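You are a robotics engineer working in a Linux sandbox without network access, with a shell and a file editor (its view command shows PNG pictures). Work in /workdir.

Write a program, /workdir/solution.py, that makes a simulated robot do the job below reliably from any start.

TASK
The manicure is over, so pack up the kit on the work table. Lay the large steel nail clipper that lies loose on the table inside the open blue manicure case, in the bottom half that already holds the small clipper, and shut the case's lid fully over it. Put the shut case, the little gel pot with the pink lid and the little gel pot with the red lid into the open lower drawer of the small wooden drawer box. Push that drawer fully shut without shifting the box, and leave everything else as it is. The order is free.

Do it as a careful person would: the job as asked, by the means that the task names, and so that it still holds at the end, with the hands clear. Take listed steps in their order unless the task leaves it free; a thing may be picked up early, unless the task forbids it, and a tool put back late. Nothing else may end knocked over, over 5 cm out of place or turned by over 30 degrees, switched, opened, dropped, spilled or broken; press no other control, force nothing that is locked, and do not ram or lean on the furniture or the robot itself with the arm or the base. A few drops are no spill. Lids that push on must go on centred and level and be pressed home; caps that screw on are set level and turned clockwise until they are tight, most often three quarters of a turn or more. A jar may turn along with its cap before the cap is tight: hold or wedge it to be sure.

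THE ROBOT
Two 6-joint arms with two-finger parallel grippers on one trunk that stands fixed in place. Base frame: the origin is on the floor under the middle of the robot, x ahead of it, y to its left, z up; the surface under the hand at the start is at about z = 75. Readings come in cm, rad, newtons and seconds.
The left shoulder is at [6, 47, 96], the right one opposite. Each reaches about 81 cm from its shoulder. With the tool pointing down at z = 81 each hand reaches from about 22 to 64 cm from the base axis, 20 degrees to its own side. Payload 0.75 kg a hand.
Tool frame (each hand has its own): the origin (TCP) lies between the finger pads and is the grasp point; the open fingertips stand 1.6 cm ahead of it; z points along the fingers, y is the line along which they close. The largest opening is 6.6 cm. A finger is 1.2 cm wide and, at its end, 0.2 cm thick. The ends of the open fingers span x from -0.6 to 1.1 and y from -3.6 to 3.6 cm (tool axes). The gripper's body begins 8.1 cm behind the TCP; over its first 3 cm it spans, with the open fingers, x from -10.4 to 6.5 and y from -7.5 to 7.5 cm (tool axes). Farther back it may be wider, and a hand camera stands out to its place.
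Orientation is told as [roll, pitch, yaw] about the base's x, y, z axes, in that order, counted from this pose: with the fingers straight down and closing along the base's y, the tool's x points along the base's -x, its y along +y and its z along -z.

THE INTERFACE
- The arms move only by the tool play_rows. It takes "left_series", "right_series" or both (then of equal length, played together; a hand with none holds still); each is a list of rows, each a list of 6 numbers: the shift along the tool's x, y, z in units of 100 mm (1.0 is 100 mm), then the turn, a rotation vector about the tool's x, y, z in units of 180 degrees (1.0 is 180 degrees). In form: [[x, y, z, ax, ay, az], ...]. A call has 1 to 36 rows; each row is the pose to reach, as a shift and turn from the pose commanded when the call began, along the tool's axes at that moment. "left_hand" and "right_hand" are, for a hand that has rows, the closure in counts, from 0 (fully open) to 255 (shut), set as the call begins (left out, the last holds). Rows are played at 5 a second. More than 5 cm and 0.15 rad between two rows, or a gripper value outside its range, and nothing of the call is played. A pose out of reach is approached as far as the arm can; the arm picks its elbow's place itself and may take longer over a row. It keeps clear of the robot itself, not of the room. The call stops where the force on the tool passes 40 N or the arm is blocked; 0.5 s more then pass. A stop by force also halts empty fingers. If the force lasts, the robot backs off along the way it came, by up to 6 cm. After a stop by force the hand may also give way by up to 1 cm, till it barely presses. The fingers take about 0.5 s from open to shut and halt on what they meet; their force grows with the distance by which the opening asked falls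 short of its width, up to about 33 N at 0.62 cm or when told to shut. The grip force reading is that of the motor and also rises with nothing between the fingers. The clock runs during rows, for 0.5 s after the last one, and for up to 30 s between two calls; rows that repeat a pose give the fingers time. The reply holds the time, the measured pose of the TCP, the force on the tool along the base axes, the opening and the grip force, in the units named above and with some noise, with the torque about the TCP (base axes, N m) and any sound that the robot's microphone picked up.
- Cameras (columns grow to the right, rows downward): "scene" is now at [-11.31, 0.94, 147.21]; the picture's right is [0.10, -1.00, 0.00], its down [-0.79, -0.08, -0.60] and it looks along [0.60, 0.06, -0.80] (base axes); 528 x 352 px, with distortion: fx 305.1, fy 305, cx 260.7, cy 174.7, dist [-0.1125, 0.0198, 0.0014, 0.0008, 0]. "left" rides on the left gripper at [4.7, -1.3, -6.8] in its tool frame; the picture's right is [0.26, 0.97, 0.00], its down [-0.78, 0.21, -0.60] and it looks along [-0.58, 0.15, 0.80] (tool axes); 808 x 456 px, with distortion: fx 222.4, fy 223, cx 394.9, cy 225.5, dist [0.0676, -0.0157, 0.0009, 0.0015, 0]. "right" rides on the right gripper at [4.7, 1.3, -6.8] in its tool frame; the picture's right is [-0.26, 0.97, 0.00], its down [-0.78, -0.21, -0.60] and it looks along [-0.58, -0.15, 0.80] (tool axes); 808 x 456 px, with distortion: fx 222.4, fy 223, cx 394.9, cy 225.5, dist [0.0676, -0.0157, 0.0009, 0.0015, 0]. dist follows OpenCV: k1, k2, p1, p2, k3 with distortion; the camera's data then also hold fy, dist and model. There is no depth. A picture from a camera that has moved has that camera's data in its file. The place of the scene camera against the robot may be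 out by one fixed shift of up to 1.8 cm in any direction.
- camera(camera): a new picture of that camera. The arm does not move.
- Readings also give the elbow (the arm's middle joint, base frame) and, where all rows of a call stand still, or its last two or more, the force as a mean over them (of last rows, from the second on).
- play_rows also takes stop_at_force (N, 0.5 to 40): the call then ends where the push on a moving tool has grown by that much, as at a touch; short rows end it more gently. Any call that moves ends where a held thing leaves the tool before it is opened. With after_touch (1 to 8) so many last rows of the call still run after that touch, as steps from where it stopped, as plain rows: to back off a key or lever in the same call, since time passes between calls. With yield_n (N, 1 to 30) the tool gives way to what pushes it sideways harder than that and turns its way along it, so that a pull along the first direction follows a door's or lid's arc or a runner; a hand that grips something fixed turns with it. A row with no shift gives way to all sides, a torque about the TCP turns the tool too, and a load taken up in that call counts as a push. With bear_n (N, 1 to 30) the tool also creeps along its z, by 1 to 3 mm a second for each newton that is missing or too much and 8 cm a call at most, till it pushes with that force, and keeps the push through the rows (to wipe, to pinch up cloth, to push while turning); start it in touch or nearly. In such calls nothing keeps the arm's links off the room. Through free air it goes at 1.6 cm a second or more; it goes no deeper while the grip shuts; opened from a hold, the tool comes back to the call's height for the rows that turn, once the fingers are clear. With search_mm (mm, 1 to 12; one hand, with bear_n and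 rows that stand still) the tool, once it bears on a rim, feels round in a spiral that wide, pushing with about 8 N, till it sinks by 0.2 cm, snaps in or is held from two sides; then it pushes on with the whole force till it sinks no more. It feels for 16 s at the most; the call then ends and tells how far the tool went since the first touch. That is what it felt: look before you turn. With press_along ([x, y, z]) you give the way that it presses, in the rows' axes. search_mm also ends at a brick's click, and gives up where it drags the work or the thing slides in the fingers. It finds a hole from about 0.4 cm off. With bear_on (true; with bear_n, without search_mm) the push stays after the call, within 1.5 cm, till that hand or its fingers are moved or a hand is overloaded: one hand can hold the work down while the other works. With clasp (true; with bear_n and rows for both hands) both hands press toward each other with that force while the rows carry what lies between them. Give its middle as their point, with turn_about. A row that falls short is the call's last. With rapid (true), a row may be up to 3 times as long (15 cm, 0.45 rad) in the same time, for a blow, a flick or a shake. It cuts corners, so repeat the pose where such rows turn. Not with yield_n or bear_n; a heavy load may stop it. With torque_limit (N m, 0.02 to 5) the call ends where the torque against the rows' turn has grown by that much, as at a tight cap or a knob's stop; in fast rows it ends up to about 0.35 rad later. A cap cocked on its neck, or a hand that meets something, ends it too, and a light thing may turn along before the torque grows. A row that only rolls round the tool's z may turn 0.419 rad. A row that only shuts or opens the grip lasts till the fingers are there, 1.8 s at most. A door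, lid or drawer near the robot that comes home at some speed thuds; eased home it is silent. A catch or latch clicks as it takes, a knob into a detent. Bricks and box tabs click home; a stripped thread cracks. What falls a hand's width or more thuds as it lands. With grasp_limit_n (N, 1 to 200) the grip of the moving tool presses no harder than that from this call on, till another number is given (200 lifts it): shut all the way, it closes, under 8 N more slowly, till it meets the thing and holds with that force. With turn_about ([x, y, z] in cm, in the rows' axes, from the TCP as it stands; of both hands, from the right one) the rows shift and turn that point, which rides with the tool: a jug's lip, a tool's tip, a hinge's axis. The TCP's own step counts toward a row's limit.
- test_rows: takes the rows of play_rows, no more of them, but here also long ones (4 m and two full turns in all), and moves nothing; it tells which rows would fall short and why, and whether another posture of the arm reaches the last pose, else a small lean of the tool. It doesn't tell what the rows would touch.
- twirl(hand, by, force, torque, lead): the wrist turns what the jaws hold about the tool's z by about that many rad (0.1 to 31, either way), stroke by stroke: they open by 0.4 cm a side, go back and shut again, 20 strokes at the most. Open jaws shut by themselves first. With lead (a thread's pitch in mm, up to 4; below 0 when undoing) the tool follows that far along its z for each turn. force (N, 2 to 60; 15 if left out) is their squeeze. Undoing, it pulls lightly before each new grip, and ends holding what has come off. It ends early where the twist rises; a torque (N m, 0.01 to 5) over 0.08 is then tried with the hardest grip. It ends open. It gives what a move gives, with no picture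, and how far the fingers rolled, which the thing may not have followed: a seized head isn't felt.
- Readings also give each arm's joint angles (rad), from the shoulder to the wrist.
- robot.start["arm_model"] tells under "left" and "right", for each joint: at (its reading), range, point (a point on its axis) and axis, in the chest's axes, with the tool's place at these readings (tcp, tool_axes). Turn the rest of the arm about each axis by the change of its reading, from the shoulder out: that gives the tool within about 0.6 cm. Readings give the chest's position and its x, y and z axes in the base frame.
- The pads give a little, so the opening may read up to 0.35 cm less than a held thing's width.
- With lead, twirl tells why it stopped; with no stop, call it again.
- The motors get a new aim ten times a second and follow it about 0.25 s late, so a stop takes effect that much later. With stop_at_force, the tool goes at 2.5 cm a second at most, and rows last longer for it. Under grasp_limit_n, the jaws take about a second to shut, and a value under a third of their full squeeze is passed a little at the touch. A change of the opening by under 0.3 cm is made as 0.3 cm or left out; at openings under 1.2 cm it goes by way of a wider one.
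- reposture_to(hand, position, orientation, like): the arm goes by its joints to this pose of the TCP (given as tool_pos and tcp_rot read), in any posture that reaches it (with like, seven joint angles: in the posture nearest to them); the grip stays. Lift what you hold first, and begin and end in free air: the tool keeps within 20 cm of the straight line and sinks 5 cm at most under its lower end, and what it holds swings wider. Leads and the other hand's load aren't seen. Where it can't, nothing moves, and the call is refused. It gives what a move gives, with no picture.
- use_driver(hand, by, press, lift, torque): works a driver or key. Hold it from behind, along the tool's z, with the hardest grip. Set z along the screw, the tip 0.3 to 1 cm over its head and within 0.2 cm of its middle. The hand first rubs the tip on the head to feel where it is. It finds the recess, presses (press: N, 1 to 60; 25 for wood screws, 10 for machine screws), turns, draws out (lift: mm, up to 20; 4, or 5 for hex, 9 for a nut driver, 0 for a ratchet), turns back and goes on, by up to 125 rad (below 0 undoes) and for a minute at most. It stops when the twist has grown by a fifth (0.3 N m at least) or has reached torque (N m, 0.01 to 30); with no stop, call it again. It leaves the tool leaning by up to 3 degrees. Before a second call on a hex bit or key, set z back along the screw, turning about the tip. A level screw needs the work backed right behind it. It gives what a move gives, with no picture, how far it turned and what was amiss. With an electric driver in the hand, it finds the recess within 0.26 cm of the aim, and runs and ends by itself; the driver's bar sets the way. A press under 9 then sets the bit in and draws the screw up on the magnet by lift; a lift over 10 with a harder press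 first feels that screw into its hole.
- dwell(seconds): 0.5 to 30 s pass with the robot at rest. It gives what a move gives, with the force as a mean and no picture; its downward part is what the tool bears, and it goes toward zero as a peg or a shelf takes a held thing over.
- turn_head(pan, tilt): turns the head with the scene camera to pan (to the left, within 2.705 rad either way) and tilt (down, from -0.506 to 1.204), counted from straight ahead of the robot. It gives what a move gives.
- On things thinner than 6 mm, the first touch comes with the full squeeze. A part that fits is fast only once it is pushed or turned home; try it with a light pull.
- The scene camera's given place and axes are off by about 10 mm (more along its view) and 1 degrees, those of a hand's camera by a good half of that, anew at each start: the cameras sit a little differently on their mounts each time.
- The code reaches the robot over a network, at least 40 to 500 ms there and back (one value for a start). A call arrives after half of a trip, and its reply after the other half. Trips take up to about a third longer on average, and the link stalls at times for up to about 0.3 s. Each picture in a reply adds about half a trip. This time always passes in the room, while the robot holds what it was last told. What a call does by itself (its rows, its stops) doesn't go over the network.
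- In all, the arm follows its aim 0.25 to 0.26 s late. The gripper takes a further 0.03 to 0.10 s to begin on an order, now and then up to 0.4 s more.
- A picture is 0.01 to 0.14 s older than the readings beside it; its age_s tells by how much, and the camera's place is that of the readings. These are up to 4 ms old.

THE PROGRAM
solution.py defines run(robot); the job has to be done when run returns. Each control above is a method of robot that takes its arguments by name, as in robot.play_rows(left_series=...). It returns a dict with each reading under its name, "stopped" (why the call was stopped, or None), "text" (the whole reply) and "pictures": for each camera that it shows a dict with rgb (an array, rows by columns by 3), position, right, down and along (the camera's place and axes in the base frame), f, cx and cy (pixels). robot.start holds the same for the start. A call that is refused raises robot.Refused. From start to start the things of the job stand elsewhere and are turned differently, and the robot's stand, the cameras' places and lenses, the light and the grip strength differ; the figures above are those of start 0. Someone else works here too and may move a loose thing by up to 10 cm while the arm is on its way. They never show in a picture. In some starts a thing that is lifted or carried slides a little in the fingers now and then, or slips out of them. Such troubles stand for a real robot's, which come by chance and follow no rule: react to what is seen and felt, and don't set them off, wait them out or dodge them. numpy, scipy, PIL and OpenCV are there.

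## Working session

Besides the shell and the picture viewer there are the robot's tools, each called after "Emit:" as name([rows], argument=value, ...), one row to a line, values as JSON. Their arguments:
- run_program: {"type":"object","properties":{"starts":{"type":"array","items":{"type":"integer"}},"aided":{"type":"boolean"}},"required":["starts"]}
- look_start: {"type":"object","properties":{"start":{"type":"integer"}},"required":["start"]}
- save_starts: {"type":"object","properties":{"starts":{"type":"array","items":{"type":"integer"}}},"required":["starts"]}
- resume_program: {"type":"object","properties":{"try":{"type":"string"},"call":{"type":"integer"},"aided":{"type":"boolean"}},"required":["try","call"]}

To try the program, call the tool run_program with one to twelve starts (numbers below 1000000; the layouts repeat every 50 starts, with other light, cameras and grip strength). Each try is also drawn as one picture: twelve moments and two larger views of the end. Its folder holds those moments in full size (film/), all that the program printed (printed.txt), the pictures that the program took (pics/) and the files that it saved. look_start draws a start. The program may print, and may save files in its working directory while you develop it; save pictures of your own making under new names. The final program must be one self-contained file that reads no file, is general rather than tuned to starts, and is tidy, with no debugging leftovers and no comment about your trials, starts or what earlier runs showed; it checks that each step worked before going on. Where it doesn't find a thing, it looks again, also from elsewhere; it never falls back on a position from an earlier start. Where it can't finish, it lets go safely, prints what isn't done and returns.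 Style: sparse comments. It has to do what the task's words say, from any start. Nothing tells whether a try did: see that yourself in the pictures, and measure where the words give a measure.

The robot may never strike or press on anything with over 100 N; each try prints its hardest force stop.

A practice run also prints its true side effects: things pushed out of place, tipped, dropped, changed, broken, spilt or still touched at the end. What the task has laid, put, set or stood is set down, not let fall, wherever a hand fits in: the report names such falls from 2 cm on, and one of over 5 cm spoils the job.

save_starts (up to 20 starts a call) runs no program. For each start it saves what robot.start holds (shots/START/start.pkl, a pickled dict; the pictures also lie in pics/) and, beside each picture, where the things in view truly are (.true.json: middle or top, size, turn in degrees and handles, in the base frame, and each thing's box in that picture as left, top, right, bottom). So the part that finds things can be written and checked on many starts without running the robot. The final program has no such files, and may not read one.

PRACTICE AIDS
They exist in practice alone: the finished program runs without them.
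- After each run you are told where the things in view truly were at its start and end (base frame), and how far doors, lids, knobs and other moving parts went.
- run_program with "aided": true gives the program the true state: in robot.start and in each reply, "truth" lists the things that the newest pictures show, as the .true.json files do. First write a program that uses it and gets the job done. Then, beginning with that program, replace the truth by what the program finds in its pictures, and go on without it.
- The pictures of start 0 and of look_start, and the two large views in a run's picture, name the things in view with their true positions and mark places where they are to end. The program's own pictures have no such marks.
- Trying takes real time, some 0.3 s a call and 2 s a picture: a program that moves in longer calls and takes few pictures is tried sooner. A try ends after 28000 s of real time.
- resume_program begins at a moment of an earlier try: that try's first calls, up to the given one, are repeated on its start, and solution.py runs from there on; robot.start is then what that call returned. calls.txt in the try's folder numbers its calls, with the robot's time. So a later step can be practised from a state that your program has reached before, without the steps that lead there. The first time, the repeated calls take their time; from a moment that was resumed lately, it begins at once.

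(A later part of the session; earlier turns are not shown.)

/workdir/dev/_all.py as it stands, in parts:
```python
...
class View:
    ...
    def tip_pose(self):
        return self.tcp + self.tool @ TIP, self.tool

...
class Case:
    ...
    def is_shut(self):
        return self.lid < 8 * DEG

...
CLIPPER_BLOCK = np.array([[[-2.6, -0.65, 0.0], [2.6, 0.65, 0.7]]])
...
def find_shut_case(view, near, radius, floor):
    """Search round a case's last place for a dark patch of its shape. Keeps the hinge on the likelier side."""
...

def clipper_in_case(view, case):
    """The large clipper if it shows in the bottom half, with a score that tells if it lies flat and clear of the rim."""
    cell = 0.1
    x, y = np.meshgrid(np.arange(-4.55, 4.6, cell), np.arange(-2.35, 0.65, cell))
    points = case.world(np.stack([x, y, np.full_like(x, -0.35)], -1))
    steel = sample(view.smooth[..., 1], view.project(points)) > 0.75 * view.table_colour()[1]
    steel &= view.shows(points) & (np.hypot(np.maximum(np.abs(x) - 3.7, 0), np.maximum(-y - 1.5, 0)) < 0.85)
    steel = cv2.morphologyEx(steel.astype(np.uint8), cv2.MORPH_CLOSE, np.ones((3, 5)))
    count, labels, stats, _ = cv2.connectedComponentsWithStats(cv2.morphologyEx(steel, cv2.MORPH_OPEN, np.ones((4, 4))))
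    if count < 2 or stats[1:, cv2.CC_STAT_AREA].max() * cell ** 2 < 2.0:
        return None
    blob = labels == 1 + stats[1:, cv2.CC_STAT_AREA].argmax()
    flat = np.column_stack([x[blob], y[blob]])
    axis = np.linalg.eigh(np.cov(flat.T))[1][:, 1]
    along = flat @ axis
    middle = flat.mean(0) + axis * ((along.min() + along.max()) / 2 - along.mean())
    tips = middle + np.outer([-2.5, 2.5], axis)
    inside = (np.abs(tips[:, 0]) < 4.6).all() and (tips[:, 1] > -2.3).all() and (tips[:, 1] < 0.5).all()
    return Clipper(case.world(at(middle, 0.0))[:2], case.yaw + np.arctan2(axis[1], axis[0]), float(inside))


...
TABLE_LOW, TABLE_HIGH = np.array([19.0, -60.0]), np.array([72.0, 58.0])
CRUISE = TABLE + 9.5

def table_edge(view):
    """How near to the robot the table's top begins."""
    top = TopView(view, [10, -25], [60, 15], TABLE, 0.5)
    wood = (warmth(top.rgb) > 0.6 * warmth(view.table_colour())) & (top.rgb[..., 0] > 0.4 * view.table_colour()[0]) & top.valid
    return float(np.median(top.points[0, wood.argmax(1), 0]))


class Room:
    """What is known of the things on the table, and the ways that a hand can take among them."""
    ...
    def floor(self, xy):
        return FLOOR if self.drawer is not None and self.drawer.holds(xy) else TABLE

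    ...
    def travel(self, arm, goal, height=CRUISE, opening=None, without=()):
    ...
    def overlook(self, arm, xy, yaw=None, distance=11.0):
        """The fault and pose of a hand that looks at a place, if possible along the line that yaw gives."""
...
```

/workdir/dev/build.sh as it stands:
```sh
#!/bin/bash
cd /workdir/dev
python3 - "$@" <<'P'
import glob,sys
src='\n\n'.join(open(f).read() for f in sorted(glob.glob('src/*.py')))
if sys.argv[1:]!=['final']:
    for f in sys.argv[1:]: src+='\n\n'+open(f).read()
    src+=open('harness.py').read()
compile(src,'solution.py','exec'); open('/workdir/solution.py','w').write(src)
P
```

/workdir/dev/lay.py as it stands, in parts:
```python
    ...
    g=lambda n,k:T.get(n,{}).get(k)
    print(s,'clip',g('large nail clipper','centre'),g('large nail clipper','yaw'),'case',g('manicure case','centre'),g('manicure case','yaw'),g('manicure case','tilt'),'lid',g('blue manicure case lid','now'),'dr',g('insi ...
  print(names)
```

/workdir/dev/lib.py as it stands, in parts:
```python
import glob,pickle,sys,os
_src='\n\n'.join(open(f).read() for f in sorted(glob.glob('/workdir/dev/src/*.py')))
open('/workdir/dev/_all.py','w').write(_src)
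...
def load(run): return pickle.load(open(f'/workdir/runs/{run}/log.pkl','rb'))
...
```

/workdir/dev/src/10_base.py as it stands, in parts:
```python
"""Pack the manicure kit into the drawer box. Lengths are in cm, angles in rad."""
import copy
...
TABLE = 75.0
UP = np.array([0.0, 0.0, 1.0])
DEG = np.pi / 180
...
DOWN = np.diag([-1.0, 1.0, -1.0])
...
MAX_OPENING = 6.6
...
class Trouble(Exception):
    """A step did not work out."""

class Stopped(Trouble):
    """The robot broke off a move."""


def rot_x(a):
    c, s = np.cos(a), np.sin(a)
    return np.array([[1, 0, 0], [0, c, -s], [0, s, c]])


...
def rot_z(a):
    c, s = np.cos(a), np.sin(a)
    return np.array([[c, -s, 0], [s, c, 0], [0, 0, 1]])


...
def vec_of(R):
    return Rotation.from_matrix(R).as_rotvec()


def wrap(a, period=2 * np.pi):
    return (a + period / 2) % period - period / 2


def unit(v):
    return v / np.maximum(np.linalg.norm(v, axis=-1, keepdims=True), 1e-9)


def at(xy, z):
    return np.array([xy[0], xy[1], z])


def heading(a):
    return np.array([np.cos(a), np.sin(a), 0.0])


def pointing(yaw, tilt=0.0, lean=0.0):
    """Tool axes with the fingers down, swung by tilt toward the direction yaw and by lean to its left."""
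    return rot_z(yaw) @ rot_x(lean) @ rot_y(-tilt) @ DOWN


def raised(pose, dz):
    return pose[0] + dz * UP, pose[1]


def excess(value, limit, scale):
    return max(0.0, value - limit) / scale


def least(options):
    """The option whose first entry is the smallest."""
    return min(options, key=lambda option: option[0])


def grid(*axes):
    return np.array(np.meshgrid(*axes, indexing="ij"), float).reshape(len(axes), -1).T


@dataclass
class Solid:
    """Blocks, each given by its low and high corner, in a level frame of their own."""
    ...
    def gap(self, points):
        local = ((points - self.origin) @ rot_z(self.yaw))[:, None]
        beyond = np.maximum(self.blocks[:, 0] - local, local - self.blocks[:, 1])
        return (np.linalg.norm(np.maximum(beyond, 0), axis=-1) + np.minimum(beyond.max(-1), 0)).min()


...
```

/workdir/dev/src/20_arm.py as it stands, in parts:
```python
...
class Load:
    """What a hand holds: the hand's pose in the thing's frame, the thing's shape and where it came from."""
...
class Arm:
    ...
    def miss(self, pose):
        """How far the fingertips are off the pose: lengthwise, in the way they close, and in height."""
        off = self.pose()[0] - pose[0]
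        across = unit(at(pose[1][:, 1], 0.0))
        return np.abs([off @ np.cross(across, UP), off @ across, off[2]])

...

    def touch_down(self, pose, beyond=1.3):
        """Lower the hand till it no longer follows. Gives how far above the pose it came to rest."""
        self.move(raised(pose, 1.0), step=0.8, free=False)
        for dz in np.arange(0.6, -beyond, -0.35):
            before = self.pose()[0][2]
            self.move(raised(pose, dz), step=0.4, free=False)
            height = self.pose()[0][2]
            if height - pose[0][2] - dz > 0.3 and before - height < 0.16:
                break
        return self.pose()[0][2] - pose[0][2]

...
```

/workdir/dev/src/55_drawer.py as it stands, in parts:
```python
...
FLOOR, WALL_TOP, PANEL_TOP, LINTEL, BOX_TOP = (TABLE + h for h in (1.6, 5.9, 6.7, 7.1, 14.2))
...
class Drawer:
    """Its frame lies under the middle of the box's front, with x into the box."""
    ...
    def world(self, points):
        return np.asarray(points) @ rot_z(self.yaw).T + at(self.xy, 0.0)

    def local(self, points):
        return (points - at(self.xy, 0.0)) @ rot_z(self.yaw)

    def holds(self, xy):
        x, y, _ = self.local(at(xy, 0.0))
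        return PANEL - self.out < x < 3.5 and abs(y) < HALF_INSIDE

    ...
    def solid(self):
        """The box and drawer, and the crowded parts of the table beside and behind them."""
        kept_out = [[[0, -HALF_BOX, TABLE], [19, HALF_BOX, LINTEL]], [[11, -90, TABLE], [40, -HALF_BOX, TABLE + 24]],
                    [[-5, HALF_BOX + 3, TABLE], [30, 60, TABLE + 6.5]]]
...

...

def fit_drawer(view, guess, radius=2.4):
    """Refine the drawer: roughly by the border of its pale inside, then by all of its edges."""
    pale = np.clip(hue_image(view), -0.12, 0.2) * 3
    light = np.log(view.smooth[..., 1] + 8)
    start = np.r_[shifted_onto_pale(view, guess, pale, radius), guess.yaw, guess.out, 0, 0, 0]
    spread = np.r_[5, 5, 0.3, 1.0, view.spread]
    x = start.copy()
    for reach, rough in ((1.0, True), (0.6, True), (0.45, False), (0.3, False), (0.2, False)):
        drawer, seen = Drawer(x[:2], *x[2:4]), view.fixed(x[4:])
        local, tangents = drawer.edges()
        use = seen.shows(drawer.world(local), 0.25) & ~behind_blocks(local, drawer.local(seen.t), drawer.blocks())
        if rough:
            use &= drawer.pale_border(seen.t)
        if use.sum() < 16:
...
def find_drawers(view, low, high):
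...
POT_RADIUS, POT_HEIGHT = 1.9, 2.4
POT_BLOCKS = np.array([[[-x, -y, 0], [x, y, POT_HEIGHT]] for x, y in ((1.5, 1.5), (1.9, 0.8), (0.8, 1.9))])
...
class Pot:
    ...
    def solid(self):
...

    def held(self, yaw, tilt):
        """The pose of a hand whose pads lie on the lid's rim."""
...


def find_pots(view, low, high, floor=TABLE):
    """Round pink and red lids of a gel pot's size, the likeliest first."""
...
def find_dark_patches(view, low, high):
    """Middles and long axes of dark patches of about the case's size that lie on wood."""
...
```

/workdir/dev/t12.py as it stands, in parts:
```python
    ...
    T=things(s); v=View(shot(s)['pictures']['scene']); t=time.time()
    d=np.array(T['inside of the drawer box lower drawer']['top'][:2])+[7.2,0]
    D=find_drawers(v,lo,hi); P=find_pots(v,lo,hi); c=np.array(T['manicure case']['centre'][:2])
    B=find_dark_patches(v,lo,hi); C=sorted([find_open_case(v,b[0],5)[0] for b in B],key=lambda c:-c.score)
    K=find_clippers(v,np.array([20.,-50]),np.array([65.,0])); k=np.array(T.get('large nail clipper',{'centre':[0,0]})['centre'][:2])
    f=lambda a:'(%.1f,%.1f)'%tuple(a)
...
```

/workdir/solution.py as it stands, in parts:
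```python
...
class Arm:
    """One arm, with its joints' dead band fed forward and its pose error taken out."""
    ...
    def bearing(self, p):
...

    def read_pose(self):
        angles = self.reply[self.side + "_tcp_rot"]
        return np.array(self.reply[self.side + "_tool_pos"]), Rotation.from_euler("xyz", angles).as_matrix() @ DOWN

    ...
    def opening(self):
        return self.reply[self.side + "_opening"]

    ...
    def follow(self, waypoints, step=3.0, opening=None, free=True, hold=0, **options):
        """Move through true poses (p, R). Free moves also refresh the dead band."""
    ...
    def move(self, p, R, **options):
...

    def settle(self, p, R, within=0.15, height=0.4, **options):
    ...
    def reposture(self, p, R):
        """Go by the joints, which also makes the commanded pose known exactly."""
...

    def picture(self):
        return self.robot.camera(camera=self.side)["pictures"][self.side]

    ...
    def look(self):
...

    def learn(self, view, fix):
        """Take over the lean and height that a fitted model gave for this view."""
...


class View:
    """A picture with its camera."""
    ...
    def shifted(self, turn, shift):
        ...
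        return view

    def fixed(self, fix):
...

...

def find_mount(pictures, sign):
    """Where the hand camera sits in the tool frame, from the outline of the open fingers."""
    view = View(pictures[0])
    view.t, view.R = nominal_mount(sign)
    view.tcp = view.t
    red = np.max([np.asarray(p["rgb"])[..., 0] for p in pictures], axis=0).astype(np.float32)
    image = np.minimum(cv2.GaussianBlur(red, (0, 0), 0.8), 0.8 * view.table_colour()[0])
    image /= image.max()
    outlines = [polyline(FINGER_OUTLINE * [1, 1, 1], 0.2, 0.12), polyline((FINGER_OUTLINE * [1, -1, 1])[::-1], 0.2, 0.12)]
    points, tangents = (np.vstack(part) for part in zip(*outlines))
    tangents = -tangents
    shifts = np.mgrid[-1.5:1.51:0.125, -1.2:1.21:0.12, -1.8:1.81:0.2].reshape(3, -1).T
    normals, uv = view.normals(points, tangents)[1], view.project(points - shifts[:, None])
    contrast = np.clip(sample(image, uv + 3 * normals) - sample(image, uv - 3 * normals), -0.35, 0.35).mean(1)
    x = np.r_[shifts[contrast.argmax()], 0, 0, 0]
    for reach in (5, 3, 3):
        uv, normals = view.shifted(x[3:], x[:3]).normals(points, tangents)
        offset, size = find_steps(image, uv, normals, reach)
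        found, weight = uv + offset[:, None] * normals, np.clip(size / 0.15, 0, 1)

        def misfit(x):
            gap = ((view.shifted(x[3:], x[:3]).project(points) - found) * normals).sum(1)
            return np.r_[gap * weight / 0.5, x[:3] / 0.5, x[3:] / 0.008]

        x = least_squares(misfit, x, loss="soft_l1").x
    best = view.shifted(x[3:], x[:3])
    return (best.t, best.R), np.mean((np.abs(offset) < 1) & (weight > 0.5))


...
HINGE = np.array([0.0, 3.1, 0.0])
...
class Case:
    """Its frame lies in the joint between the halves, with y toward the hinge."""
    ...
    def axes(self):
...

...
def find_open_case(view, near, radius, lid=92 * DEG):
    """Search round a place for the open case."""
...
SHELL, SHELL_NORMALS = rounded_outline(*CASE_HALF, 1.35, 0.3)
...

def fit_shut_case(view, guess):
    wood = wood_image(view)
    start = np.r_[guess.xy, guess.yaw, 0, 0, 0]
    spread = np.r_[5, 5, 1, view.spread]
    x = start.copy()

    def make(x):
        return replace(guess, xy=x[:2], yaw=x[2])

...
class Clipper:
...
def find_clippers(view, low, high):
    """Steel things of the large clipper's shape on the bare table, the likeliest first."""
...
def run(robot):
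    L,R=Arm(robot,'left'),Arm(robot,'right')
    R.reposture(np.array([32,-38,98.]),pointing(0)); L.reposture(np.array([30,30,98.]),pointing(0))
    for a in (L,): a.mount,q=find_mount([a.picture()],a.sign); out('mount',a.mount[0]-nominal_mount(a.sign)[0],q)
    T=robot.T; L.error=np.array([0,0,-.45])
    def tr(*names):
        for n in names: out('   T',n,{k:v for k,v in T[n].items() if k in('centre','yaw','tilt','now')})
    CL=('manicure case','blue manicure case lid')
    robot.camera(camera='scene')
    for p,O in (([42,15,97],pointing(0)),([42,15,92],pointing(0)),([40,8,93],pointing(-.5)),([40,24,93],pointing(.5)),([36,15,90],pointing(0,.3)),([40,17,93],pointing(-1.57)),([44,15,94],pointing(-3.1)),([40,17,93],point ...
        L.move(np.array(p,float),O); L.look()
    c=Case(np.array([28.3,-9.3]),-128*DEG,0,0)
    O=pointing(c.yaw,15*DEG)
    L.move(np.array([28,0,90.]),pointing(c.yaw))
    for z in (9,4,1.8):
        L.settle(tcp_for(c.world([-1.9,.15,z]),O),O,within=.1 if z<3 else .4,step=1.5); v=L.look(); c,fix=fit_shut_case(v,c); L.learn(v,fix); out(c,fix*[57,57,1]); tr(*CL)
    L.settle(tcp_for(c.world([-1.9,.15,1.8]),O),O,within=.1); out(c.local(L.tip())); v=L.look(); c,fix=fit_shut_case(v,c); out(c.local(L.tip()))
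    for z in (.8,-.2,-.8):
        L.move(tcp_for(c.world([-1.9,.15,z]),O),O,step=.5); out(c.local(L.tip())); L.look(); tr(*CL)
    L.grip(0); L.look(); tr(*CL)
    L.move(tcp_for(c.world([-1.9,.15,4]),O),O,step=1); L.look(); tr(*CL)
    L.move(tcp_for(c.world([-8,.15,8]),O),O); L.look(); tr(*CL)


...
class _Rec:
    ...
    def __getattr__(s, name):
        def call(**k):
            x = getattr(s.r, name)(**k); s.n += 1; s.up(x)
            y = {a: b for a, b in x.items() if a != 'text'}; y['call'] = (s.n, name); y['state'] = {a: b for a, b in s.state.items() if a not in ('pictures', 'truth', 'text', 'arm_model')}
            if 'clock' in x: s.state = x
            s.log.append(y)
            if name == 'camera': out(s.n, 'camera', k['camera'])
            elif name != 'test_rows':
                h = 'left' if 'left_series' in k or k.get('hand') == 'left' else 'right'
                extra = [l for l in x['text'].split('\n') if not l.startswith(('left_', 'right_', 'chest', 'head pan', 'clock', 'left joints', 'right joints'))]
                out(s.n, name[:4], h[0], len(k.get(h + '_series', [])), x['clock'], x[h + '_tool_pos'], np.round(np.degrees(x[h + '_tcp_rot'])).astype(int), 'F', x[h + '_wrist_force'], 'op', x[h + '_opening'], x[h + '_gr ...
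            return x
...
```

```bash
cd /workdir/dev; cat > src/70_search.py <<'E'
PARKED = {"left": (np.array([28.0, 38.0, 97.0]), DOWN), "right": (np.array([30.0, -42.0, 97.0]), DOWN)}
OUTLOOKS = {"left": [(42, 15), (32, 33), (30, 0), (46, 36), (30, 16)],
            "right": [(38, -22), (32, -38), (48, -34), (46, -10), (30, -8), (30, -22)]}


class Search:
    """Finds things: hints from wide views, then a close look by the hand that is to take them."""

    def __init__(self, robot, room, arms):
        self.robot, self.room, self.arms = robot, room, arms

    def park(self, arm):
        if np.linalg.norm(arm.pose()[0] - PARKED[arm.side][0]) > 3:
            self.room.travel(arm, PARKED[arm.side], opening=None if arm.load else MAX_OPENING)

    def scene(self):
        for arm in self.arms:
            self.park(arm)
        return View(self.robot.camera(camera="scene")["pictures"]["scene"])

    def wide_views(self, arm):
        """Views with the part of the table that each is good for."""
        yield self.scene(), TABLE_LOW, TABLE_HIGH
        for xy in np.array(OUTLOOKS[arm.side], float):
            fault, pose = self.room.overlook(arm, xy, distance=22.0)
            if fault < 3.5:
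                self.room.travel(arm, pose, opening=MAX_OPENING)
                yield arm.look(), np.maximum(xy - 20, TABLE_LOW), xy + 20
        yield self.scene(), TABLE_LOW, TABLE_HIGH

    def closely(self, arm, name, known, hints, sight):
        """Look at the known place and then at each hint, till sight makes the thing out."""
        def guesses():
            yield from known
            for view, low, high in self.wide_views(arm):
                yield from hints(view, low, high)

        tried = []
        for guess in guesses():
            before = sum(np.linalg.norm(guess.xy - xy) < 3 for xy in tried)
            yaw = guess.yaw + before * 0.9 if isinstance(guess, Case) else arm.bearing(guess.xy) + before * 1.5
            fault, pose = self.room.overlook(arm, guess.xy, yaw)
            if before > 2 or fault > 6:
                continue
            tried.append(guess.xy)
            self.room.travel(arm, pose, opening=MAX_OPENING)
            thing = sight(arm, arm.look(), guess)
            if thing is not None:
                return thing
        raise Lost(f"{name} is not to be found within the {arm.side} hand's reach")

    def case_hints(self, view, low, high):
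        patches = find_dark_patches(view, low, high)
        if self.room.case is not None and self.room.case.is_shut():
            cases = [find_shut_case(view, Case(xy, yaw), 3, self.room.floor(xy))[0] for xy, yaw in patches]
            cases = [replace(c, yaw=self.room.case.yaw + wrap(c.yaw - self.room.case.yaw, np.pi)) for c in cases]
        else:
            cases = [find_open_case(view, xy, 5)[0] for xy, _ in patches]
        return sorted((c for c in cases if c.score > 0.2), key=lambda c: -c.score)[:3]

    def sight_case(self, arm, view, guess, radius=5.0):
        """The case in a close view, open or shut. Keeps the corrected view for a look inside."""
        case, fix = find_open_case(view, guess.xy, radius, 92 * DEG if guess.is_shut() else guess.lid)
        if case.score < 0.5:
            options = [find_open_case(view, guess.xy, radius, lid * DEG) for lid in (() if guess.is_shut() else (40, 65, 92, 120, 150))]
            case, fix = max(options + [(case, fix)], key=lambda option: option[0].score)
        if case.score < 0.45:
            case, fix = find_shut_case(view, guess, radius, self.room.floor(guess.xy))
            if case.score < 0.6:
                return None
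        arm.learn(view, fix)
        self.room.case, self.view = case, view.fixed(fix)
        return case

    def case(self, arm):
        known = [self.room.case] if self.room.case is not None else []
        return self.closely(arm, "the case", known, self.case_hints, self.sight_case)

    def sight_clipper(self, arm, view, guess, radius=6.0):
        for clipper in find_clippers(view, guess.xy - radius, guess.xy + radius):
            if clipper.score > 0.5 and self.room.case.solid().gap(at(clipper.xy, TABLE + 0.5)[None]) > 0:
                self.room.clipper = clipper
                return clipper
        return None

    def clipper(self, arm):
        def hints(view, low, high):
            return [c for c in find_clippers(view, low, high) if c.score > 0.15][:3]

        known = [self.room.clipper] if self.room.clipper is not None else []
        return self.closely(arm, "the large clipper", known, hints, self.sight_clipper)

    def loose_pots(self, view, low, high):
        return [p for p in find_pots(view, low, high) if p.score > 0.2 and not self.room.drawer.holds(p.xy)]

    def sight_pot(self, arm, view, guess, radius=6.0):
        pots = [p for p in self.loose_pots(view, guess.xy - radius, guess.xy + radius) if p.score > 0.35]
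        if not pots:
            return None
        pot = min(pots, key=lambda p: np.linalg.norm(p.xy - guess.xy))
        self.room.pots = [pot] + [p for p in self.room.pots if p is not guess and np.linalg.norm(p.xy - pot.xy) > 3.5]
        return pot

    def pot(self, arm):
        def hints(view, low, high):
            self.room.pots = self.loose_pots(view, low, high)
            return self.room.pots

        return self.closely(arm, "a gel pot", self.room.pots[:1], hints, self.sight_pot)

    def sight_drawer(self, arm, view, guess, radius=4.0):
        drawer, fix = fit_drawer(view, guess, radius)
        if drawer.score < 0.45:
            return None
        arm.learn(view, fix)
        self.room.drawer = drawer
        return drawer

    def drawer(self, arm):
        for view, low, high in self.wide_views(arm):
            for guess in find_drawers(view, low, high)[:1]:
                self.room.drawer = guess
                for x, turn in ((-8.0, 0.0), (-11.0, 0.0), (-8.0, 0.7)):
                    xy = guess.world([x, 0, 0])[:2]
                    self.room.travel(arm, self.room.overlook(arm, xy, guess.yaw + turn, 16.0)[1], opening=MAX_OPENING)
                    if self.sight_drawer(arm, arm.look(), guess):
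                        return
        raise Lost("the open drawer is not to be found")
E
cat > src/80_kit.py <<'E'
FLIPS = (0.0, np.pi)
SHUT_BLOCK = np.array([[[-5.25, -3.3, -1.0], [5.25, 3.3, 1.1]]])
CASE_GRIPS = [(np.array([x, 0.05, -0.7]), pointing(flip, tilt * DEG))
              for x in (-1.9, 1.9) for flip in FLIPS for tilt in (-20, -10, 0, 10, 20, 30)]


def tilt_of(R):
    return np.arccos(min(-R[2, 2], 1.0))


def lid_pusher(angle, R, offset=1.3):
    """The pose, in the case's frame, of shut fingers on the outside of the lid."""
    return HINGE + rot_x(-angle) @ np.array([0.0, -4.8, offset]), R


class Kit:
    """The right hand's work: the clipper into the case, the lid shut, the case to the left hand."""

    def __init__(self, room, search, left, right):
        self.room, self.search, self.left, self.arm = room, search, left, right
        self.laid, self.latched, self.presses = False, False, 0

    def plan_clipper(self, case, clipper):
        """Fault, the hand's axes in the clipper's frame, and those for laying it in the case's."""
        room, arm, options = self.room, self.arm, []
        others = room.solids(without=(room.case, room.clipper))
        around = others + [case.solid()] * (case.solid().gap(at(clipper.xy, TABLE + 0.5)[None]) > 0)
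        for tilt in np.array([0, 10, -10, 20, -20]) * DEG:
            pick = least((room.fault(arm, self.on_clipper(clipper, R), 3.0, around) + 6 * abs(lean), R)
                         for lean in (0, 0.14, -0.14) for R in (pointing(flip, tilt, lean) for flip in FLIPS))
            lay = least((room.fault(arm, self.in_lane(case, R), 2.2, others), R) for R in (pointing(flip, tilt) for flip in FLIPS))
            options.append((pick[0] + lay[0] + 1.5 * abs(tilt), pick[1], lay[1]))
        return least(options)

    def on_clipper(self, clipper, R):
        return at(clipper.xy, self.room.floor(clipper.xy) + 0.05) + 0.3 * heading(clipper.yaw), rot_z(clipper.yaw) @ R

    def in_lane(self, case, R):
        return case.place((np.array([0.7, -1.15, -0.65]), R))

    def plan_lid(self, case):
        others = self.room.solids(without=(self.room.case, self.room.clipper))
        return least((max(self.room.fault(self.arm, case.place(lid_pusher(a, R)), 0.0, others) for a in (0, 2.0)) + tilt_of(R), R)
                     for R in (pointing(flip, tilt * DEG) for flip in FLIPS for tilt in (0, 10, -10, 20, -20)))

    def awkwardness(self, case, clipper):
        return self.plan_lid(case)[0] + (self.plan_clipper(case, clipper)[0] if clipper else 0.0)

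    def advance(self):
        """Look at the case and do the next thing that it needs. True once it is packed and shut."""
        case = self.search.case(self.arm)
        if case.is_shut():
            if not self.laid:
                raise Lost("the case is shut without the large clipper")
            if self.latched or self.presses > 2:
                return True
            self.press_lid(case, self.plan_lid(case)[1])
            return False
        inside = clipper_in_case(self.search.view, case)
        self.laid = inside is not None and inside.score > 0
        self.room.clipper = None if inside else self.room.clipper
        clipper = inside if inside or self.laid else self.search.clipper(self.arm)
        if self.draw_nearer(case, None if self.laid else clipper):
            return False
        if self.laid:
            self.shut_lid(case)
        else:
            self.lay_clipper(case, clipper, loose=inside is None)
        return False

    def draw_nearer(self, case, clipper):
        """Drag the open case by its lid if there is a clearly better place for the work."""
        room, arm = self.room, self.arm
        now = self.awkwardness(case, clipper)
        if now < 1.3:
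            return False
        others, options = room.solids(without=(case,)), []
        body = case.world(grid(np.linspace(-5, 5, 6), [-3.3, 0, 4.2], [-0.5]))
        for shift in (length * heading(a) for length in (4, 8, 12, 16) for a in np.arange(12) * np.pi / 6):
            goal = replace(case, xy=case.xy + shift[:2])
            if goal.xy[0] > min(room.edge + 8, case.xy[0] - 0.1) and np.linalg.norm(goal.xy - arm.shoulder[:2]) < 56:
                gaps = [room.gap(body + unit(shift) * s, others) for s in np.arange(1, np.linalg.norm(shift) + 0.1)]
                crowding = np.mean([excess(3.0, gap, 1.5) for gap in gaps]) + excess(min(gaps[0], 1.0), min(gaps), 0.2)
                options.append((self.awkwardness(goal, clipper) + crowding + 0.03 * np.linalg.norm(shift), goal))
        cost, goal = least(options + [(now - 0.6, case)])
        if goal is case:
            return False

        def on_lid(lean, R):
            return HINGE + rot_x(lean) @ np.array([0.0, 0.5, 3.4]), rot_x(lean) @ R

        _, lean, R = least((room.fault(arm, case.place(on_lid(lean, R)), MAX_OPENING, others) + 3 * abs(lean) + tilt_of(R)
                            + room.fault(arm, goal.place(on_lid(0.0, R)), 4.0, others), lean, R)
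                           for lean in np.array([0, 10, -10, 20, -20]) * DEG
                           for R in (pointing(flip, tilt * DEG) for flip in FLIPS for tilt in (0, 15, -15, 30, -30)))
        room.travel(arm, raised(case.place(on_lid(lean, R)), 6.5), opening=MAX_OPENING, without=(case,))
        seen = self.search.sight_case(arm, arm.look(), case, 2.5)
        if seen is None or seen.is_shut():
            raise Trouble("the case is not where it was")
        lean += np.clip(np.pi / 2 - seen.lid - lean, -0.6, 0.6) * (abs(seen.lid - np.pi / 2) > 0.3)
        start, end = seen.place(on_lid(lean, R)), replace(seen, xy=seen.xy + goal.xy - case.xy).place(on_lid(0.0, R))
        arm.settle(raised(start, 4.0), within=(0.5, 0.4, 0.7))
        arm.move(start, step=1.0)
        if arm.grip(0.0) < 0.3:
            raise Trouble("the lid was missed")
        room.case = goal
        arm.follow([raised(start, 0.3), raised(end, 0.3), end], step=0.8, free=False)
        arm.grip(4.5)
        arm.move(raised(end, 5.0), step=1.2)
        return True

    def lay_clipper(self, case, clipper, loose):
        room, arm = self.room, self.arm
        _, pick, lay = self.plan_clipper(case, clipper)
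        lift = 0.0 if loose else 0.35
        room.travel(arm, raised(self.on_clipper(clipper, pick), 4.5), opening=4.0 if loose else 2.6, without=(clipper,))
        if loose:
            seen = self.search.sight_clipper(arm, arm.look(), clipper, 2.0)
            if seen is None or abs(wrap(seen.yaw - clipper.yaw, np.pi)) > 0.5:
                raise Trouble("the clipper is not where it was")
            pick = rot_z(np.pi * (abs(wrap(seen.yaw - clipper.yaw)) > np.pi / 2)) @ pick
            clipper = seen
        pose = raised(self.on_clipper(clipper, pick), lift)
        arm.move(raised(pose, 2.0), step=1.2, opening=3.0 if loose else 2.6)
        arm.settle(raised(pose, 2.0), within=(0.35, 0.3, 0.5))
        rest = arm.touch_down(pose)
        if not 0.7 < arm.grip(0.0) < 1.7:
            raise Trouble("the clipper was missed")
        arm.load = Load((np.zeros(3), pick), CLIPPER_BLOCK, arm.opening(), raised(pose, rest))
        room.clipper = None
        try:
            room.travel(arm, raised(self.in_lane(case, lay), 8.0), without=(case,))
            seen = self.search.sight_case(arm, arm.look(), case, 3.0)
            if seen is None or seen.is_shut() or abs(wrap(seen.yaw - case.yaw)) > 0.5:
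                raise Trouble("the case is not where it was")
            pose = self.in_lane(seen, lay)
            arm.move(raised(pose, 2.5), step=1.2)
            arm.settle(raised(pose, 2.5), within=(0.4, 0.2, 0.5))
            arm.touch_down(pose)
        except Trouble:
            room.clipper = clipper if arm.holds() else Clipper(arm.pose()[0][:2])
            raise
        release(arm, 2.2)

    def shut_lid(self, case):
        room, arm = self.room, self.arm
        R = self.plan_lid(case)[1]
        level = replace(case, rock=0.0)
        arc = [level.place(lid_pusher(a, R)) for a in np.linspace(case.lid + 0.4, 0.08, 12)]
        room.travel(arm, (at(arc[0][0], CRUISE), arc[0][1]), opening=0.0, without=(case,))
        arm.move(arc[0], step=1.2)
        arm.follow(arc[1:], step=0.7, free=False)
        room.case = replace(level, lid=0.0)
        self.press_lid(room.case, R)

    def press_lid(self, case, R):
        arm, pose = self.arm, case.place(lid_pusher(0.0, R, 1.1))
        if np.linalg.norm(arm.pose()[0] - pose[0]) > 2:
            self.room.travel(arm, raised(pose, 1.5), opening=0.0, without=(case,))
        self.presses += 1
        try:
            for depth in np.arange(0.2, 3.0, 0.4):
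                if "click" in arm.move(raised(pose, -depth), step=0.5, free=False):
                    self.latched = True
                    break
        except Stopped:
            self.latched = "click" in arm.reply["text"]
        arm.move(raised(pose, 3.0), step=1.2, free=False)


def release(arm, opening):
    """Let go of the load and draw the hand straight up."""
    pose, arm.load = arm.pose(), None
    arm.grip(min(opening, MAX_OPENING))
    arm.move(raised(pose, 1.5), step=0.7, free=False)
    arm.move(raised(pose, 8.0), step=1.6)
E
cat > src/85_stow.py <<'E'
CASE_SPOT = np.array([-6.6, -4.3, 0.0])
POT_SPOTS = np.array([[-5.0, 4.8, 0.0], [-9.9, 4.5, 0.0]])


class Stowage:
    """Carries the shut case and the pots into the drawer."""

    def __init__(self, room, search, left, right):
        self.room, self.search, self.left, self.right = room, search, left, right

    def case_spot(self, yaw):
        drawer = self.room.drawer
        return Case(drawer.world(CASE_SPOT)[:2], drawer.yaw + yaw, 0.0, 0.0, FLOOR)

    def stowing_grips(self):
        """The left hand's grips on the case that suit the drawer, each with its fault and the case's turn there."""
        room = self.room
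        solids = room.solids(without=(room.case,))
        options = [least((room.fault(self.left, self.case_spot(yaw).place(grip), MAX_OPENING, solids), grip, yaw) for yaw in FLIPS)
                   for grip in CASE_GRIPS]
        return [option for option in options if option[0] < least(options)[0] + 1.0]

    def best_grip(self, arm, case, grips, solids):
        return least((option[0] + self.room.fault(arm, case.place(option[1]), MAX_OPENING, solids), *option[1:]) for option in grips)

    def advance_case(self):
        """Bring the case a step nearer to its place. True once it lies in the drawer."""
        room, grips = self.room, self.stowing_grips()
        limit = least(grips)[0] + 1.5

        def in_reach():
            fault = self.best_grip(self.left, room.case, grips, room.solids(without=(room.case,)))[0]
            return room.drawer.holds(room.case.xy) or fault < limit

        arm, other = (self.left, self.right) if in_reach() else (self.right, self.left)
        self.search.park(other)
        case = self.search.case(arm, other)
        if not case.is_shut():
            raise Lost("the case has sprung open")
        if room.drawer.holds(case.xy):
            return True
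        if arm is self.left and in_reach():
            _, grip, yaw = self.best_grip(arm, case, grips, room.solids(without=(case,)))
            self.take_case(arm, grip)
            self.stow_case(yaw)
        elif arm is self.right and not in_reach():
            self.hand_over(case, grips)
        return False

    def hand_over(self, case, stowing):
        """Set the case down with the right hand where the left one can take it."""
        room, arm = self.room, self.right
        solids = room.solids(without=(case,))
        grips = [(room.fault(arm, case.place(g), MAX_OPENING, solids) + 0.5 * tilt_of(g[1]), g) for g in CASE_GRIPS]
        grips = [option for option in grips if option[0] < least(grips)[0] + 0.8]
        best = (np.inf, None, None)
        for xy in sorted(grid(np.arange(25, 52, 3), np.arange(-12, 10, 3)), key=lambda xy: np.linalg.norm(xy - case.xy)):
            if max(np.linalg.norm(xy - a.shoulder[:2]) for a in (self.left, arm)) > 64 or xy[0] < room.edge + 7:
                continue
            for yaw in np.arange(0, np.pi, np.pi / 8):
                spot = Case(xy, yaw, 0.0, 0.0)
                cost = excess(4.0, room.gap(spot.world(SHELL[::4]), solids), 1.5) + 0.02 * np.linalg.norm(xy - case.xy)
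                if cost + least(grips)[0] + least(stowing)[0] < best[0]:
                    cost += self.best_grip(self.left, spot, stowing, solids)[0]
                    for turned in (spot, replace(spot, yaw=yaw + np.pi)) * int(cost + least(grips)[0] < best[0]):
                        fault, grip = self.best_grip(arm, turned, grips, solids)
                        best = least([best, (cost + fault, grip, turned)])
        _, grip, spot = best
        if spot is None:
            raise Lost("there is no place to hand the case over")
        self.take_case(arm, grip)
        try:
            room.travel(arm, raised(spot.place(grip), 1.8), height=TABLE + 2.0)
            arm.touch_down(spot.place(self.refresh_grip(arm)))
        finally:
            self.note_case(arm)
        release(arm, MAX_OPENING)

    def note_case(self, arm):
        """Remember the case where the hand has it, or last had it."""
        (tip, R), (place, axes) = arm.pose(), arm.load.grip
        frame = R @ axes.T
        xy = (tip - frame @ place)[:2]
        self.room.case = Case(xy, np.arctan2(frame[1, 0], frame[0, 0]), 0.0, 0.0, self.room.floor(xy))

    def take_case(self, arm, grip):
        room, case = self.room, self.room.case
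        room.travel(arm, raised(case.place(grip), 5.5), opening=MAX_OPENING, without=(case,))
        for height, radius in ((2.7, 2.5), (2.7, 0.0)):
            view = arm.look()
            seen, fix = find_shut_case(view, case, radius, case.floor) if radius else fit_shut_case(view, case)
            if seen.score < 0.6 or abs(wrap(seen.yaw - case.yaw)) > 0.5:
                raise Trouble("the case is not where it was")
            arm.learn(view, fix)
            room.case = case = seen
            arm.settle(raised(case.place(grip), height), within=(0.4, 0.12, 0.6))
        pose = case.place(grip)
        arm.move(pose, step=0.5)
        if (arm.miss(pose) > (0.9, 0.6, 0.6)).any():
            raise Trouble("the fingers did not get past the case")
        if not 5.4 < arm.grip(0.0) < 6.4:
            raise Trouble("the case was missed")
        tip, R = arm.pose()
        arm.load = Load((case.local(tip) * [1, 0, 1], grip[1]), SHUT_BLOCK, arm.opening(), (tip, R))
        room.case = None

    def refresh_grip(self, arm):
        """See how the case now sits between the fingers."""
        (place, axes), view = arm.load.grip, arm.look()
        tip, R = view.tip_pose()
        view = view.shifted(vec_of(axes @ R.T), np.zeros(3))
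        view.load, view.spread = None, np.array([0.03, 0.15, 0.6])
        origin = view.tip_pose()[0] - place
        case, fix = fit_shut_case(view, Case(origin[:2], 0.0, 0.0, 0.0, origin[2] - 1.0))
        if case.score > 0.5:
            tip, R = view.fixed(fix).tip_pose()
            arm.load.grip = case.local(tip), case.axes().T @ R
        return arm.load.grip

    def approach_drawer(self, target):
        """Bring the left hand's load over the pose that target gives, with a fresh look at the drawer."""
        room, arm = self.room, self.left
        tip, R = target()
        room.travel(arm, (tip + 7.5 * UP - 5.0 * heading(room.drawer.yaw), R))
        before, view = room.drawer, arm.look()
        drawer, fix = fit_drawer(view, before, 1.2, out_spread=0.1)
        if drawer.score > 0.4 and np.linalg.norm(drawer.xy - before.xy) < 2.0:
            arm.learn(view, fix)
            room.drawer = replace(drawer, out=before.out)

    def lower(self, pose):
        arm = self.left
        arm.move(raised(pose, 7.0), step=1.5)
        arm.settle(raised(pose, 7.0), within=(0.4, 0.4, 0.8))
        if arm.touch_down(pose) > 1.4:
            raise Trouble("the load does not get down into the drawer")

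    def stow_case(self, yaw):
        arm = self.left
        try:
            self.approach_drawer(lambda: self.case_spot(yaw).place(arm.load.grip))
            self.lower(self.case_spot(yaw).place(self.refresh_grip(arm)))
        finally:
            self.note_case(arm)
        release(arm, MAX_OPENING)

    def advance_pots(self):
        """Put one more pot into the drawer. True once two stand in it."""
        room, arm = self.room, self.left
        if len(room.stowed_pots) == 2:
            return True
        pot = self.search.pot(arm)
        solids, yaws = room.solids(without=(pot,)), np.arange(12) * np.pi / 6
        nominal = POT_SPOTS[len(room.stowed_pots)]

        def spot(local):
            return Pot(room.drawer.world(local)[:2], FLOOR)

        def crowding(local):
            rim = at(spot(local).xy, FLOOR + 1) + POT_RADIUS * np.array([heading(a) for a in yaws])
            return excess(0.9, room.gap(rim, solids), 0.3) + 0.3 * np.linalg.norm(local - nominal)

        places = sorted(((crowding(p), p) for p in nominal + grid([-1, 0, 1], [-1, 0, 1], [0])), key=lambda o: o[0])[:3]
        options = []
        for tilt in np.array([-30, -20, -10, 0, 10, 20, 30]) * DEG:
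            put = least((cost + room.fault(arm, spot(p).held(yaw, tilt), 4.6, solids), p, yaw) for cost, p in places for yaw in yaws)
            pick = least((room.fault(arm, pot.held(yaw, tilt), 6.0, solids, 2.4) + 0.1 * abs(wrap(yaw - put[2])), yaw) for yaw in yaws)
            options.append((pick[0] + put[0] + 0.3 * abs(tilt), tilt, pick[1], *put[1:]))
        _, tilt, pick_yaw, place, put_yaw = least(options)

        room.travel(arm, raised(pot.held(pick_yaw, tilt), 5.0), opening=MAX_OPENING, without=(pot,))
        pot = self.search.sight_pot(arm, arm.look(), pot, 2.0)
        if pot is None:
            raise Trouble("the pot is not where it was")
        pose = pot.held(pick_yaw, tilt)
        arm.move(raised(pose, 2.5), step=1.2, opening=6.0)
        arm.settle(raised(pose, 2.5), within=(0.2, 0.4, 0.6))
        arm.move(pose, step=0.6)
        if not 3.2 < arm.grip(0.0) < 4.2:
            raise Trouble("the pot was missed")
        arm.load = Load(Pot(np.zeros(2), 0.0).held(0.0, tilt), POT_BLOCKS[:1] * [1.2, 1.2, 1], arm.opening(), arm.pose())
        room.pots.remove(pot)
        self.approach_drawer(lambda: spot(place).held(put_yaw, tilt))
        self.lower(spot(place).held(put_yaw, tilt))
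        release(arm, 4.7)
        room.stowed_pots.append(spot(place))
        arm.grip(MAX_OPENING)
        arm.look()
        return False
E
cat > src/90_job.py <<'E'
class Job:
    def __init__(self, robot):
        self.robot = robot
        self.left, self.right = self.arms = Arm(robot, "left"), Arm(robot, "right")
        self.room = Room()
        self.search = Search(robot, self.room, self.arms)
        self.kit = Kit(self.room, self.search, self.left, self.right)
        self.stowage = Stowage(self.room, self.search, self.left, self.right)

    def prepare(self):
        self.robot.turn_head(pan=-0.1, tilt=0.92)
        for arm in self.arms:
            arm.reposture(PARKED[arm.side])
            pictures = []
            for shift in ([0, 0, 0], [-2, 10 * arm.sign, -4], [-4, 18 * arm.sign, -8]):
                if pictures:
                    arm.move((PARKED[arm.side][0] + shift, pointing(0.0, -0.25)))
                pictures.append(arm.picture())
                arm.mount, quality = find_mount(pictures, arm.sign)
                if quality > 0.85:
                    break
        scene = self.search.scene()
        self.room.edge = table_edge(scene)
        self.room.case = next(iter(self.search.case_hints(scene, TABLE_LOW, TABLE_HIGH)), None)
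        self.search.drawer(self.left)
        self.room.pots = self.search.loose_pots(scene, TABLE_LOW, TABLE_HIGH)
        self.search.park(self.left)
        return True

    def let_go(self):
        """Put back whatever is still held and lift the hands clear."""
        for arm in self.arms:
            if arm.holds():
                origin = arm.load.origin
                self.room.travel(arm, raised(origin, 2.5))
                arm.touch_down(origin)
                release(arm, arm.load.width + 1.2)
            elif arm.pose()[0][2] < CRUISE - 1:
                release(arm, max(arm.opening(), 0.0) + 1.0)
            arm.load = None

    def pursue(self, advance, tries):
        """Repeat a step, each time from a fresh look, till it tells that its aim is reached."""
        for _ in range(tries):
            try:
                if advance():
                    return
            except Lost:
                raise
            except Trouble as trouble:
                print(f"Trying again: {trouble}.")
                self.let_go()
        raise Lost("too many attempts have failed")


def run(robot):
    job = Job(robot)
    steps = [("finding the drawer", job.prepare), ("packing and shutting the case", job.kit.advance),
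             ("putting the case into the drawer", job.stowage.advance_case),
             ("putting the pots into the drawer", job.stowage.advance_pots), ("shutting the drawer", lambda: shut_drawer(job))]
    for index, (_, advance) in enumerate(steps):
        try:
            job.pursue(advance, 14)
        except (Trouble, robot.Refused) as trouble:
            print(f"Not done: {', '.join(name for name, _ in steps[index:])} ({trouble}).")
            break
    job.let_go()
    for arm in job.arms:
        job.search.park(arm)
E
python3 - <<'E'
s=open('/workdir/dev/src/10_base.py').read()
s=s.replace('''class Stopped(Trouble):''','''class Lost(Trouble):
    """Another attempt would not help."""


class Stopped(Trouble):''')
open('/workdir/dev/src/10_base.py','w').write(s)
s=open('/workdir/dev/src/55_drawer.py').read()
s=s.replace("def fit_drawer(view, guess, radius=2.4):","def fit_drawer(view, guess, radius=2.4, out_spread=1.0):").replace("np.r_[5, 5, 0.3, 1.0, view.spread]","np.r_[5, 5, 0.3, out_spread, view.spread]")
open('/workdir/dev/src/55_drawer.py','w').write(s)
s=open('/workdir/dev/src/85_stow.py').read()
s=s.replace("self.search.case(arm, other)","self.search.case(arm)")
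open('/workdir/dev/src/85_stow.py','w').write(s)
import re,glob
for f in glob.glob('/workdir/dev/src/*.py'):
    s=open(f).read(); s=s.replace('@dataclass\n','@dataclass(eq=False)\n'); open(f,'w').write(s)
E
cat > x3.py <<'E'
def shut_drawer(job):
    room,arm=job.room,job.left; d=room.drawer; R=pointing(d.yaw,35*DEG); T=job.robot.T
    P=lambda out,z=79.2:(room.drawer.world([-out-.4,2,z]),R)
    def tr():
        v=arm.look(); f,fix=fit_drawer(v,room.drawer,.8); out('   fit',f.xy,round(f.out,2),round(f.score,2),'tip',room.drawer.local(arm.pose()[0]),[(n,t.get('centre'),t.get('now')) for n,t in T.items() if n.startswith('drawer box')])
    room.travel(arm,P(d.out+3,84),opening=0.); tr()
    arm.move(P(d.out+2),step=1.2); tr()
    for o in (10,5,3,1.5,.8,.4,0,-.3):
        arm.move(P(o),step=.8,free=False); room.drawer=replace(room.drawer,out=max(o,0)); tr()
    arm.move(P(3),step=1); arm.grip(6.6); tr()
    arm.move((d.world([-5,0,90]),pointing(0,0.)),step=2); tr()
    arm.move((d.world([-3,0,93]),pointing(0,10*DEG)),step=2); tr()
    job.search.scene()
    return True
E
cat > harness.py <<'E'


import pickle as _pickle, time as _time, traceback as _tb
np.set_printoptions(suppress=True, linewidth=200, precision=2)
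_out = None
def out(*a):
    global _out
    _out = _out or open('out.txt', 'w')
    print(*a, file=_out, flush=True)
def truth(x): return {k['name']: k for k in x['truth']}
def _f(x):
    if isinstance(x, Case): return f'Case({x.xy} yaw {x.yaw/DEG:.1f} lid {x.lid/DEG:.0f} fl {x.floor:.1f} s {x.score:.2f})'
    if isinstance(x, Drawer): return f'Drawer({x.xy} yaw {x.yaw/DEG:.1f} out {x.out:.2f} s {x.score:.2f})'
    if isinstance(x, Clipper): return f'Clipper({x.xy} yaw {x.yaw/DEG:.0f} s {x.score:.2f})'
    if isinstance(x, Pot): return f'Pot({x.xy} s {x.score:.2f})'
    if isinstance(x, Arm): return x.side[0].upper() + str(x.error * [57.3, 57.3, 1])
    if isinstance(x, (tuple, list)): return '(' + ', '.join(_f(y) for y in x[:4]) + ')'
    if isinstance(x, np.ndarray) and x.shape == (3, 3): return 'R' + str(np.round(Rotation.from_matrix(x @ DOWN).as_euler('xyz') / DEG, 1))
    if isinstance(x, (float, np.floating)): return f'{x:.2f}'
    if isinstance(x, (np.ndarray, str, bool, int, type(None))): return str(x)
    return '.'
def _trace(owner, name, before=False):
    f = getattr(owner, name) if owner else globals()[name]
    def g(*a, **k):
        if before: out('>>', name, *map(_f, a))
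        try: r = f(*a, **k)
        except Trouble as e: out('!!', name, repr(e)); raise
        if not before: out('  =', name, *[_f(x) for x in a if isinstance(x, Arm)], _f(r))
        return r
    setattr(owner, name, g) if owner else globals().__setitem__(name, g)
for _o, _n in [(Search, 'sight_case'), (Search, 'sight_clipper'), (Search, 'sight_pot'), (Search, 'sight_drawer'), (None, 'clipper_in_case'), (None, 'fit_shut_case'), (None, 'fit_drawer'), (None, 'table_edge'), (None, 'find_mount'), (Arm, 'touch_down'), (Stowage, 'refresh_grip')]: _trace(_o, _n)
for _o, _n in [(Kit, 'draw_nearer'), (Kit, 'lay_clipper'), (Kit, 'shut_lid'), (Kit, 'press_lid'), (Stowage, 'hand_over'), (Stowage, 'take_case'), (Stowage, 'stow_case'), (Stowage, 'advance_pots'), (Stowage, 'lower'), (Job, 'let_go')]: _trace(_o, _n, True)
_WATCH = ('manicure case', 'blue manicure case lid', 'large nail clipper', 'pink gel pot', 'red gel pot', 'drawer box lower drawer', 'drawer box')
class _Rec:
    def __init__(s, r): s.r = r; s.start = r.start; s.Refused = r.Refused; s.log = [r.start]; s.n = 0; s.T = {}; s.state = r.start; s.up(r.start)
    def up(s, x):
        if 'truth' not in x: return
        for n, t in truth(x).items():
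            g = lambda t: [t.get(k) for k in ('centre', 'yaw', 'tilt', 'now') if k in t]
            if n in _WATCH and g(t) != g(s.T.get(n, {})): out('      T', n[-14:], *g(t))
            s.T[n] = t
    def __getattr__(s, name):
        def call(**k):
            x = getattr(s.r, name)(**k); s.n += 1
            y = {a: b for a, b in x.items() if a != 'text'}; y['call'] = (s.n, name); y['state'] = {a: b for a, b in s.state.items() if a not in ('pictures', 'truth', 'text', 'arm_model')}
            if 'clock' in x: s.state = x
            s.log.append(y)
            if name == 'camera': out(s.n, 'camera', k['camera'])
            elif name != 'test_rows':
                h = 'left' if 'left_series' in k or k.get('hand') == 'left' else 'right'
                extra = [l for l in x['text'].split('\n') if not l.startswith(('left_', 'right_', 'chest', 'head pan', 'clock', 'left joints', 'right joints'))]
                out(s.n, name[:4], h[0], len(k.get(h + '_series', [])), x['clock'], x[h + '_tool_pos'], np.round(np.degrees(x[h + '_tcp_rot'])).astype(int), 'F', np.round(x[h + '_wrist_force']).astype(int), 'op', x[h + '_opening'], *extra)
            s.up(x)
            return x
        return call
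_run = run
def run(robot):
    r = _Rec(robot)
    try: _run(r)
    except Exception: out(_tb.format_exc()); print(_tb.format_exc()[-600:])
    finally: _pickle.dump(r.log, open('log.pkl', 'wb'))
E
./build.sh x3.py; python3 -m pyflakes ../solution.py 2>/dev/null | head
```

```text
(no output)
```

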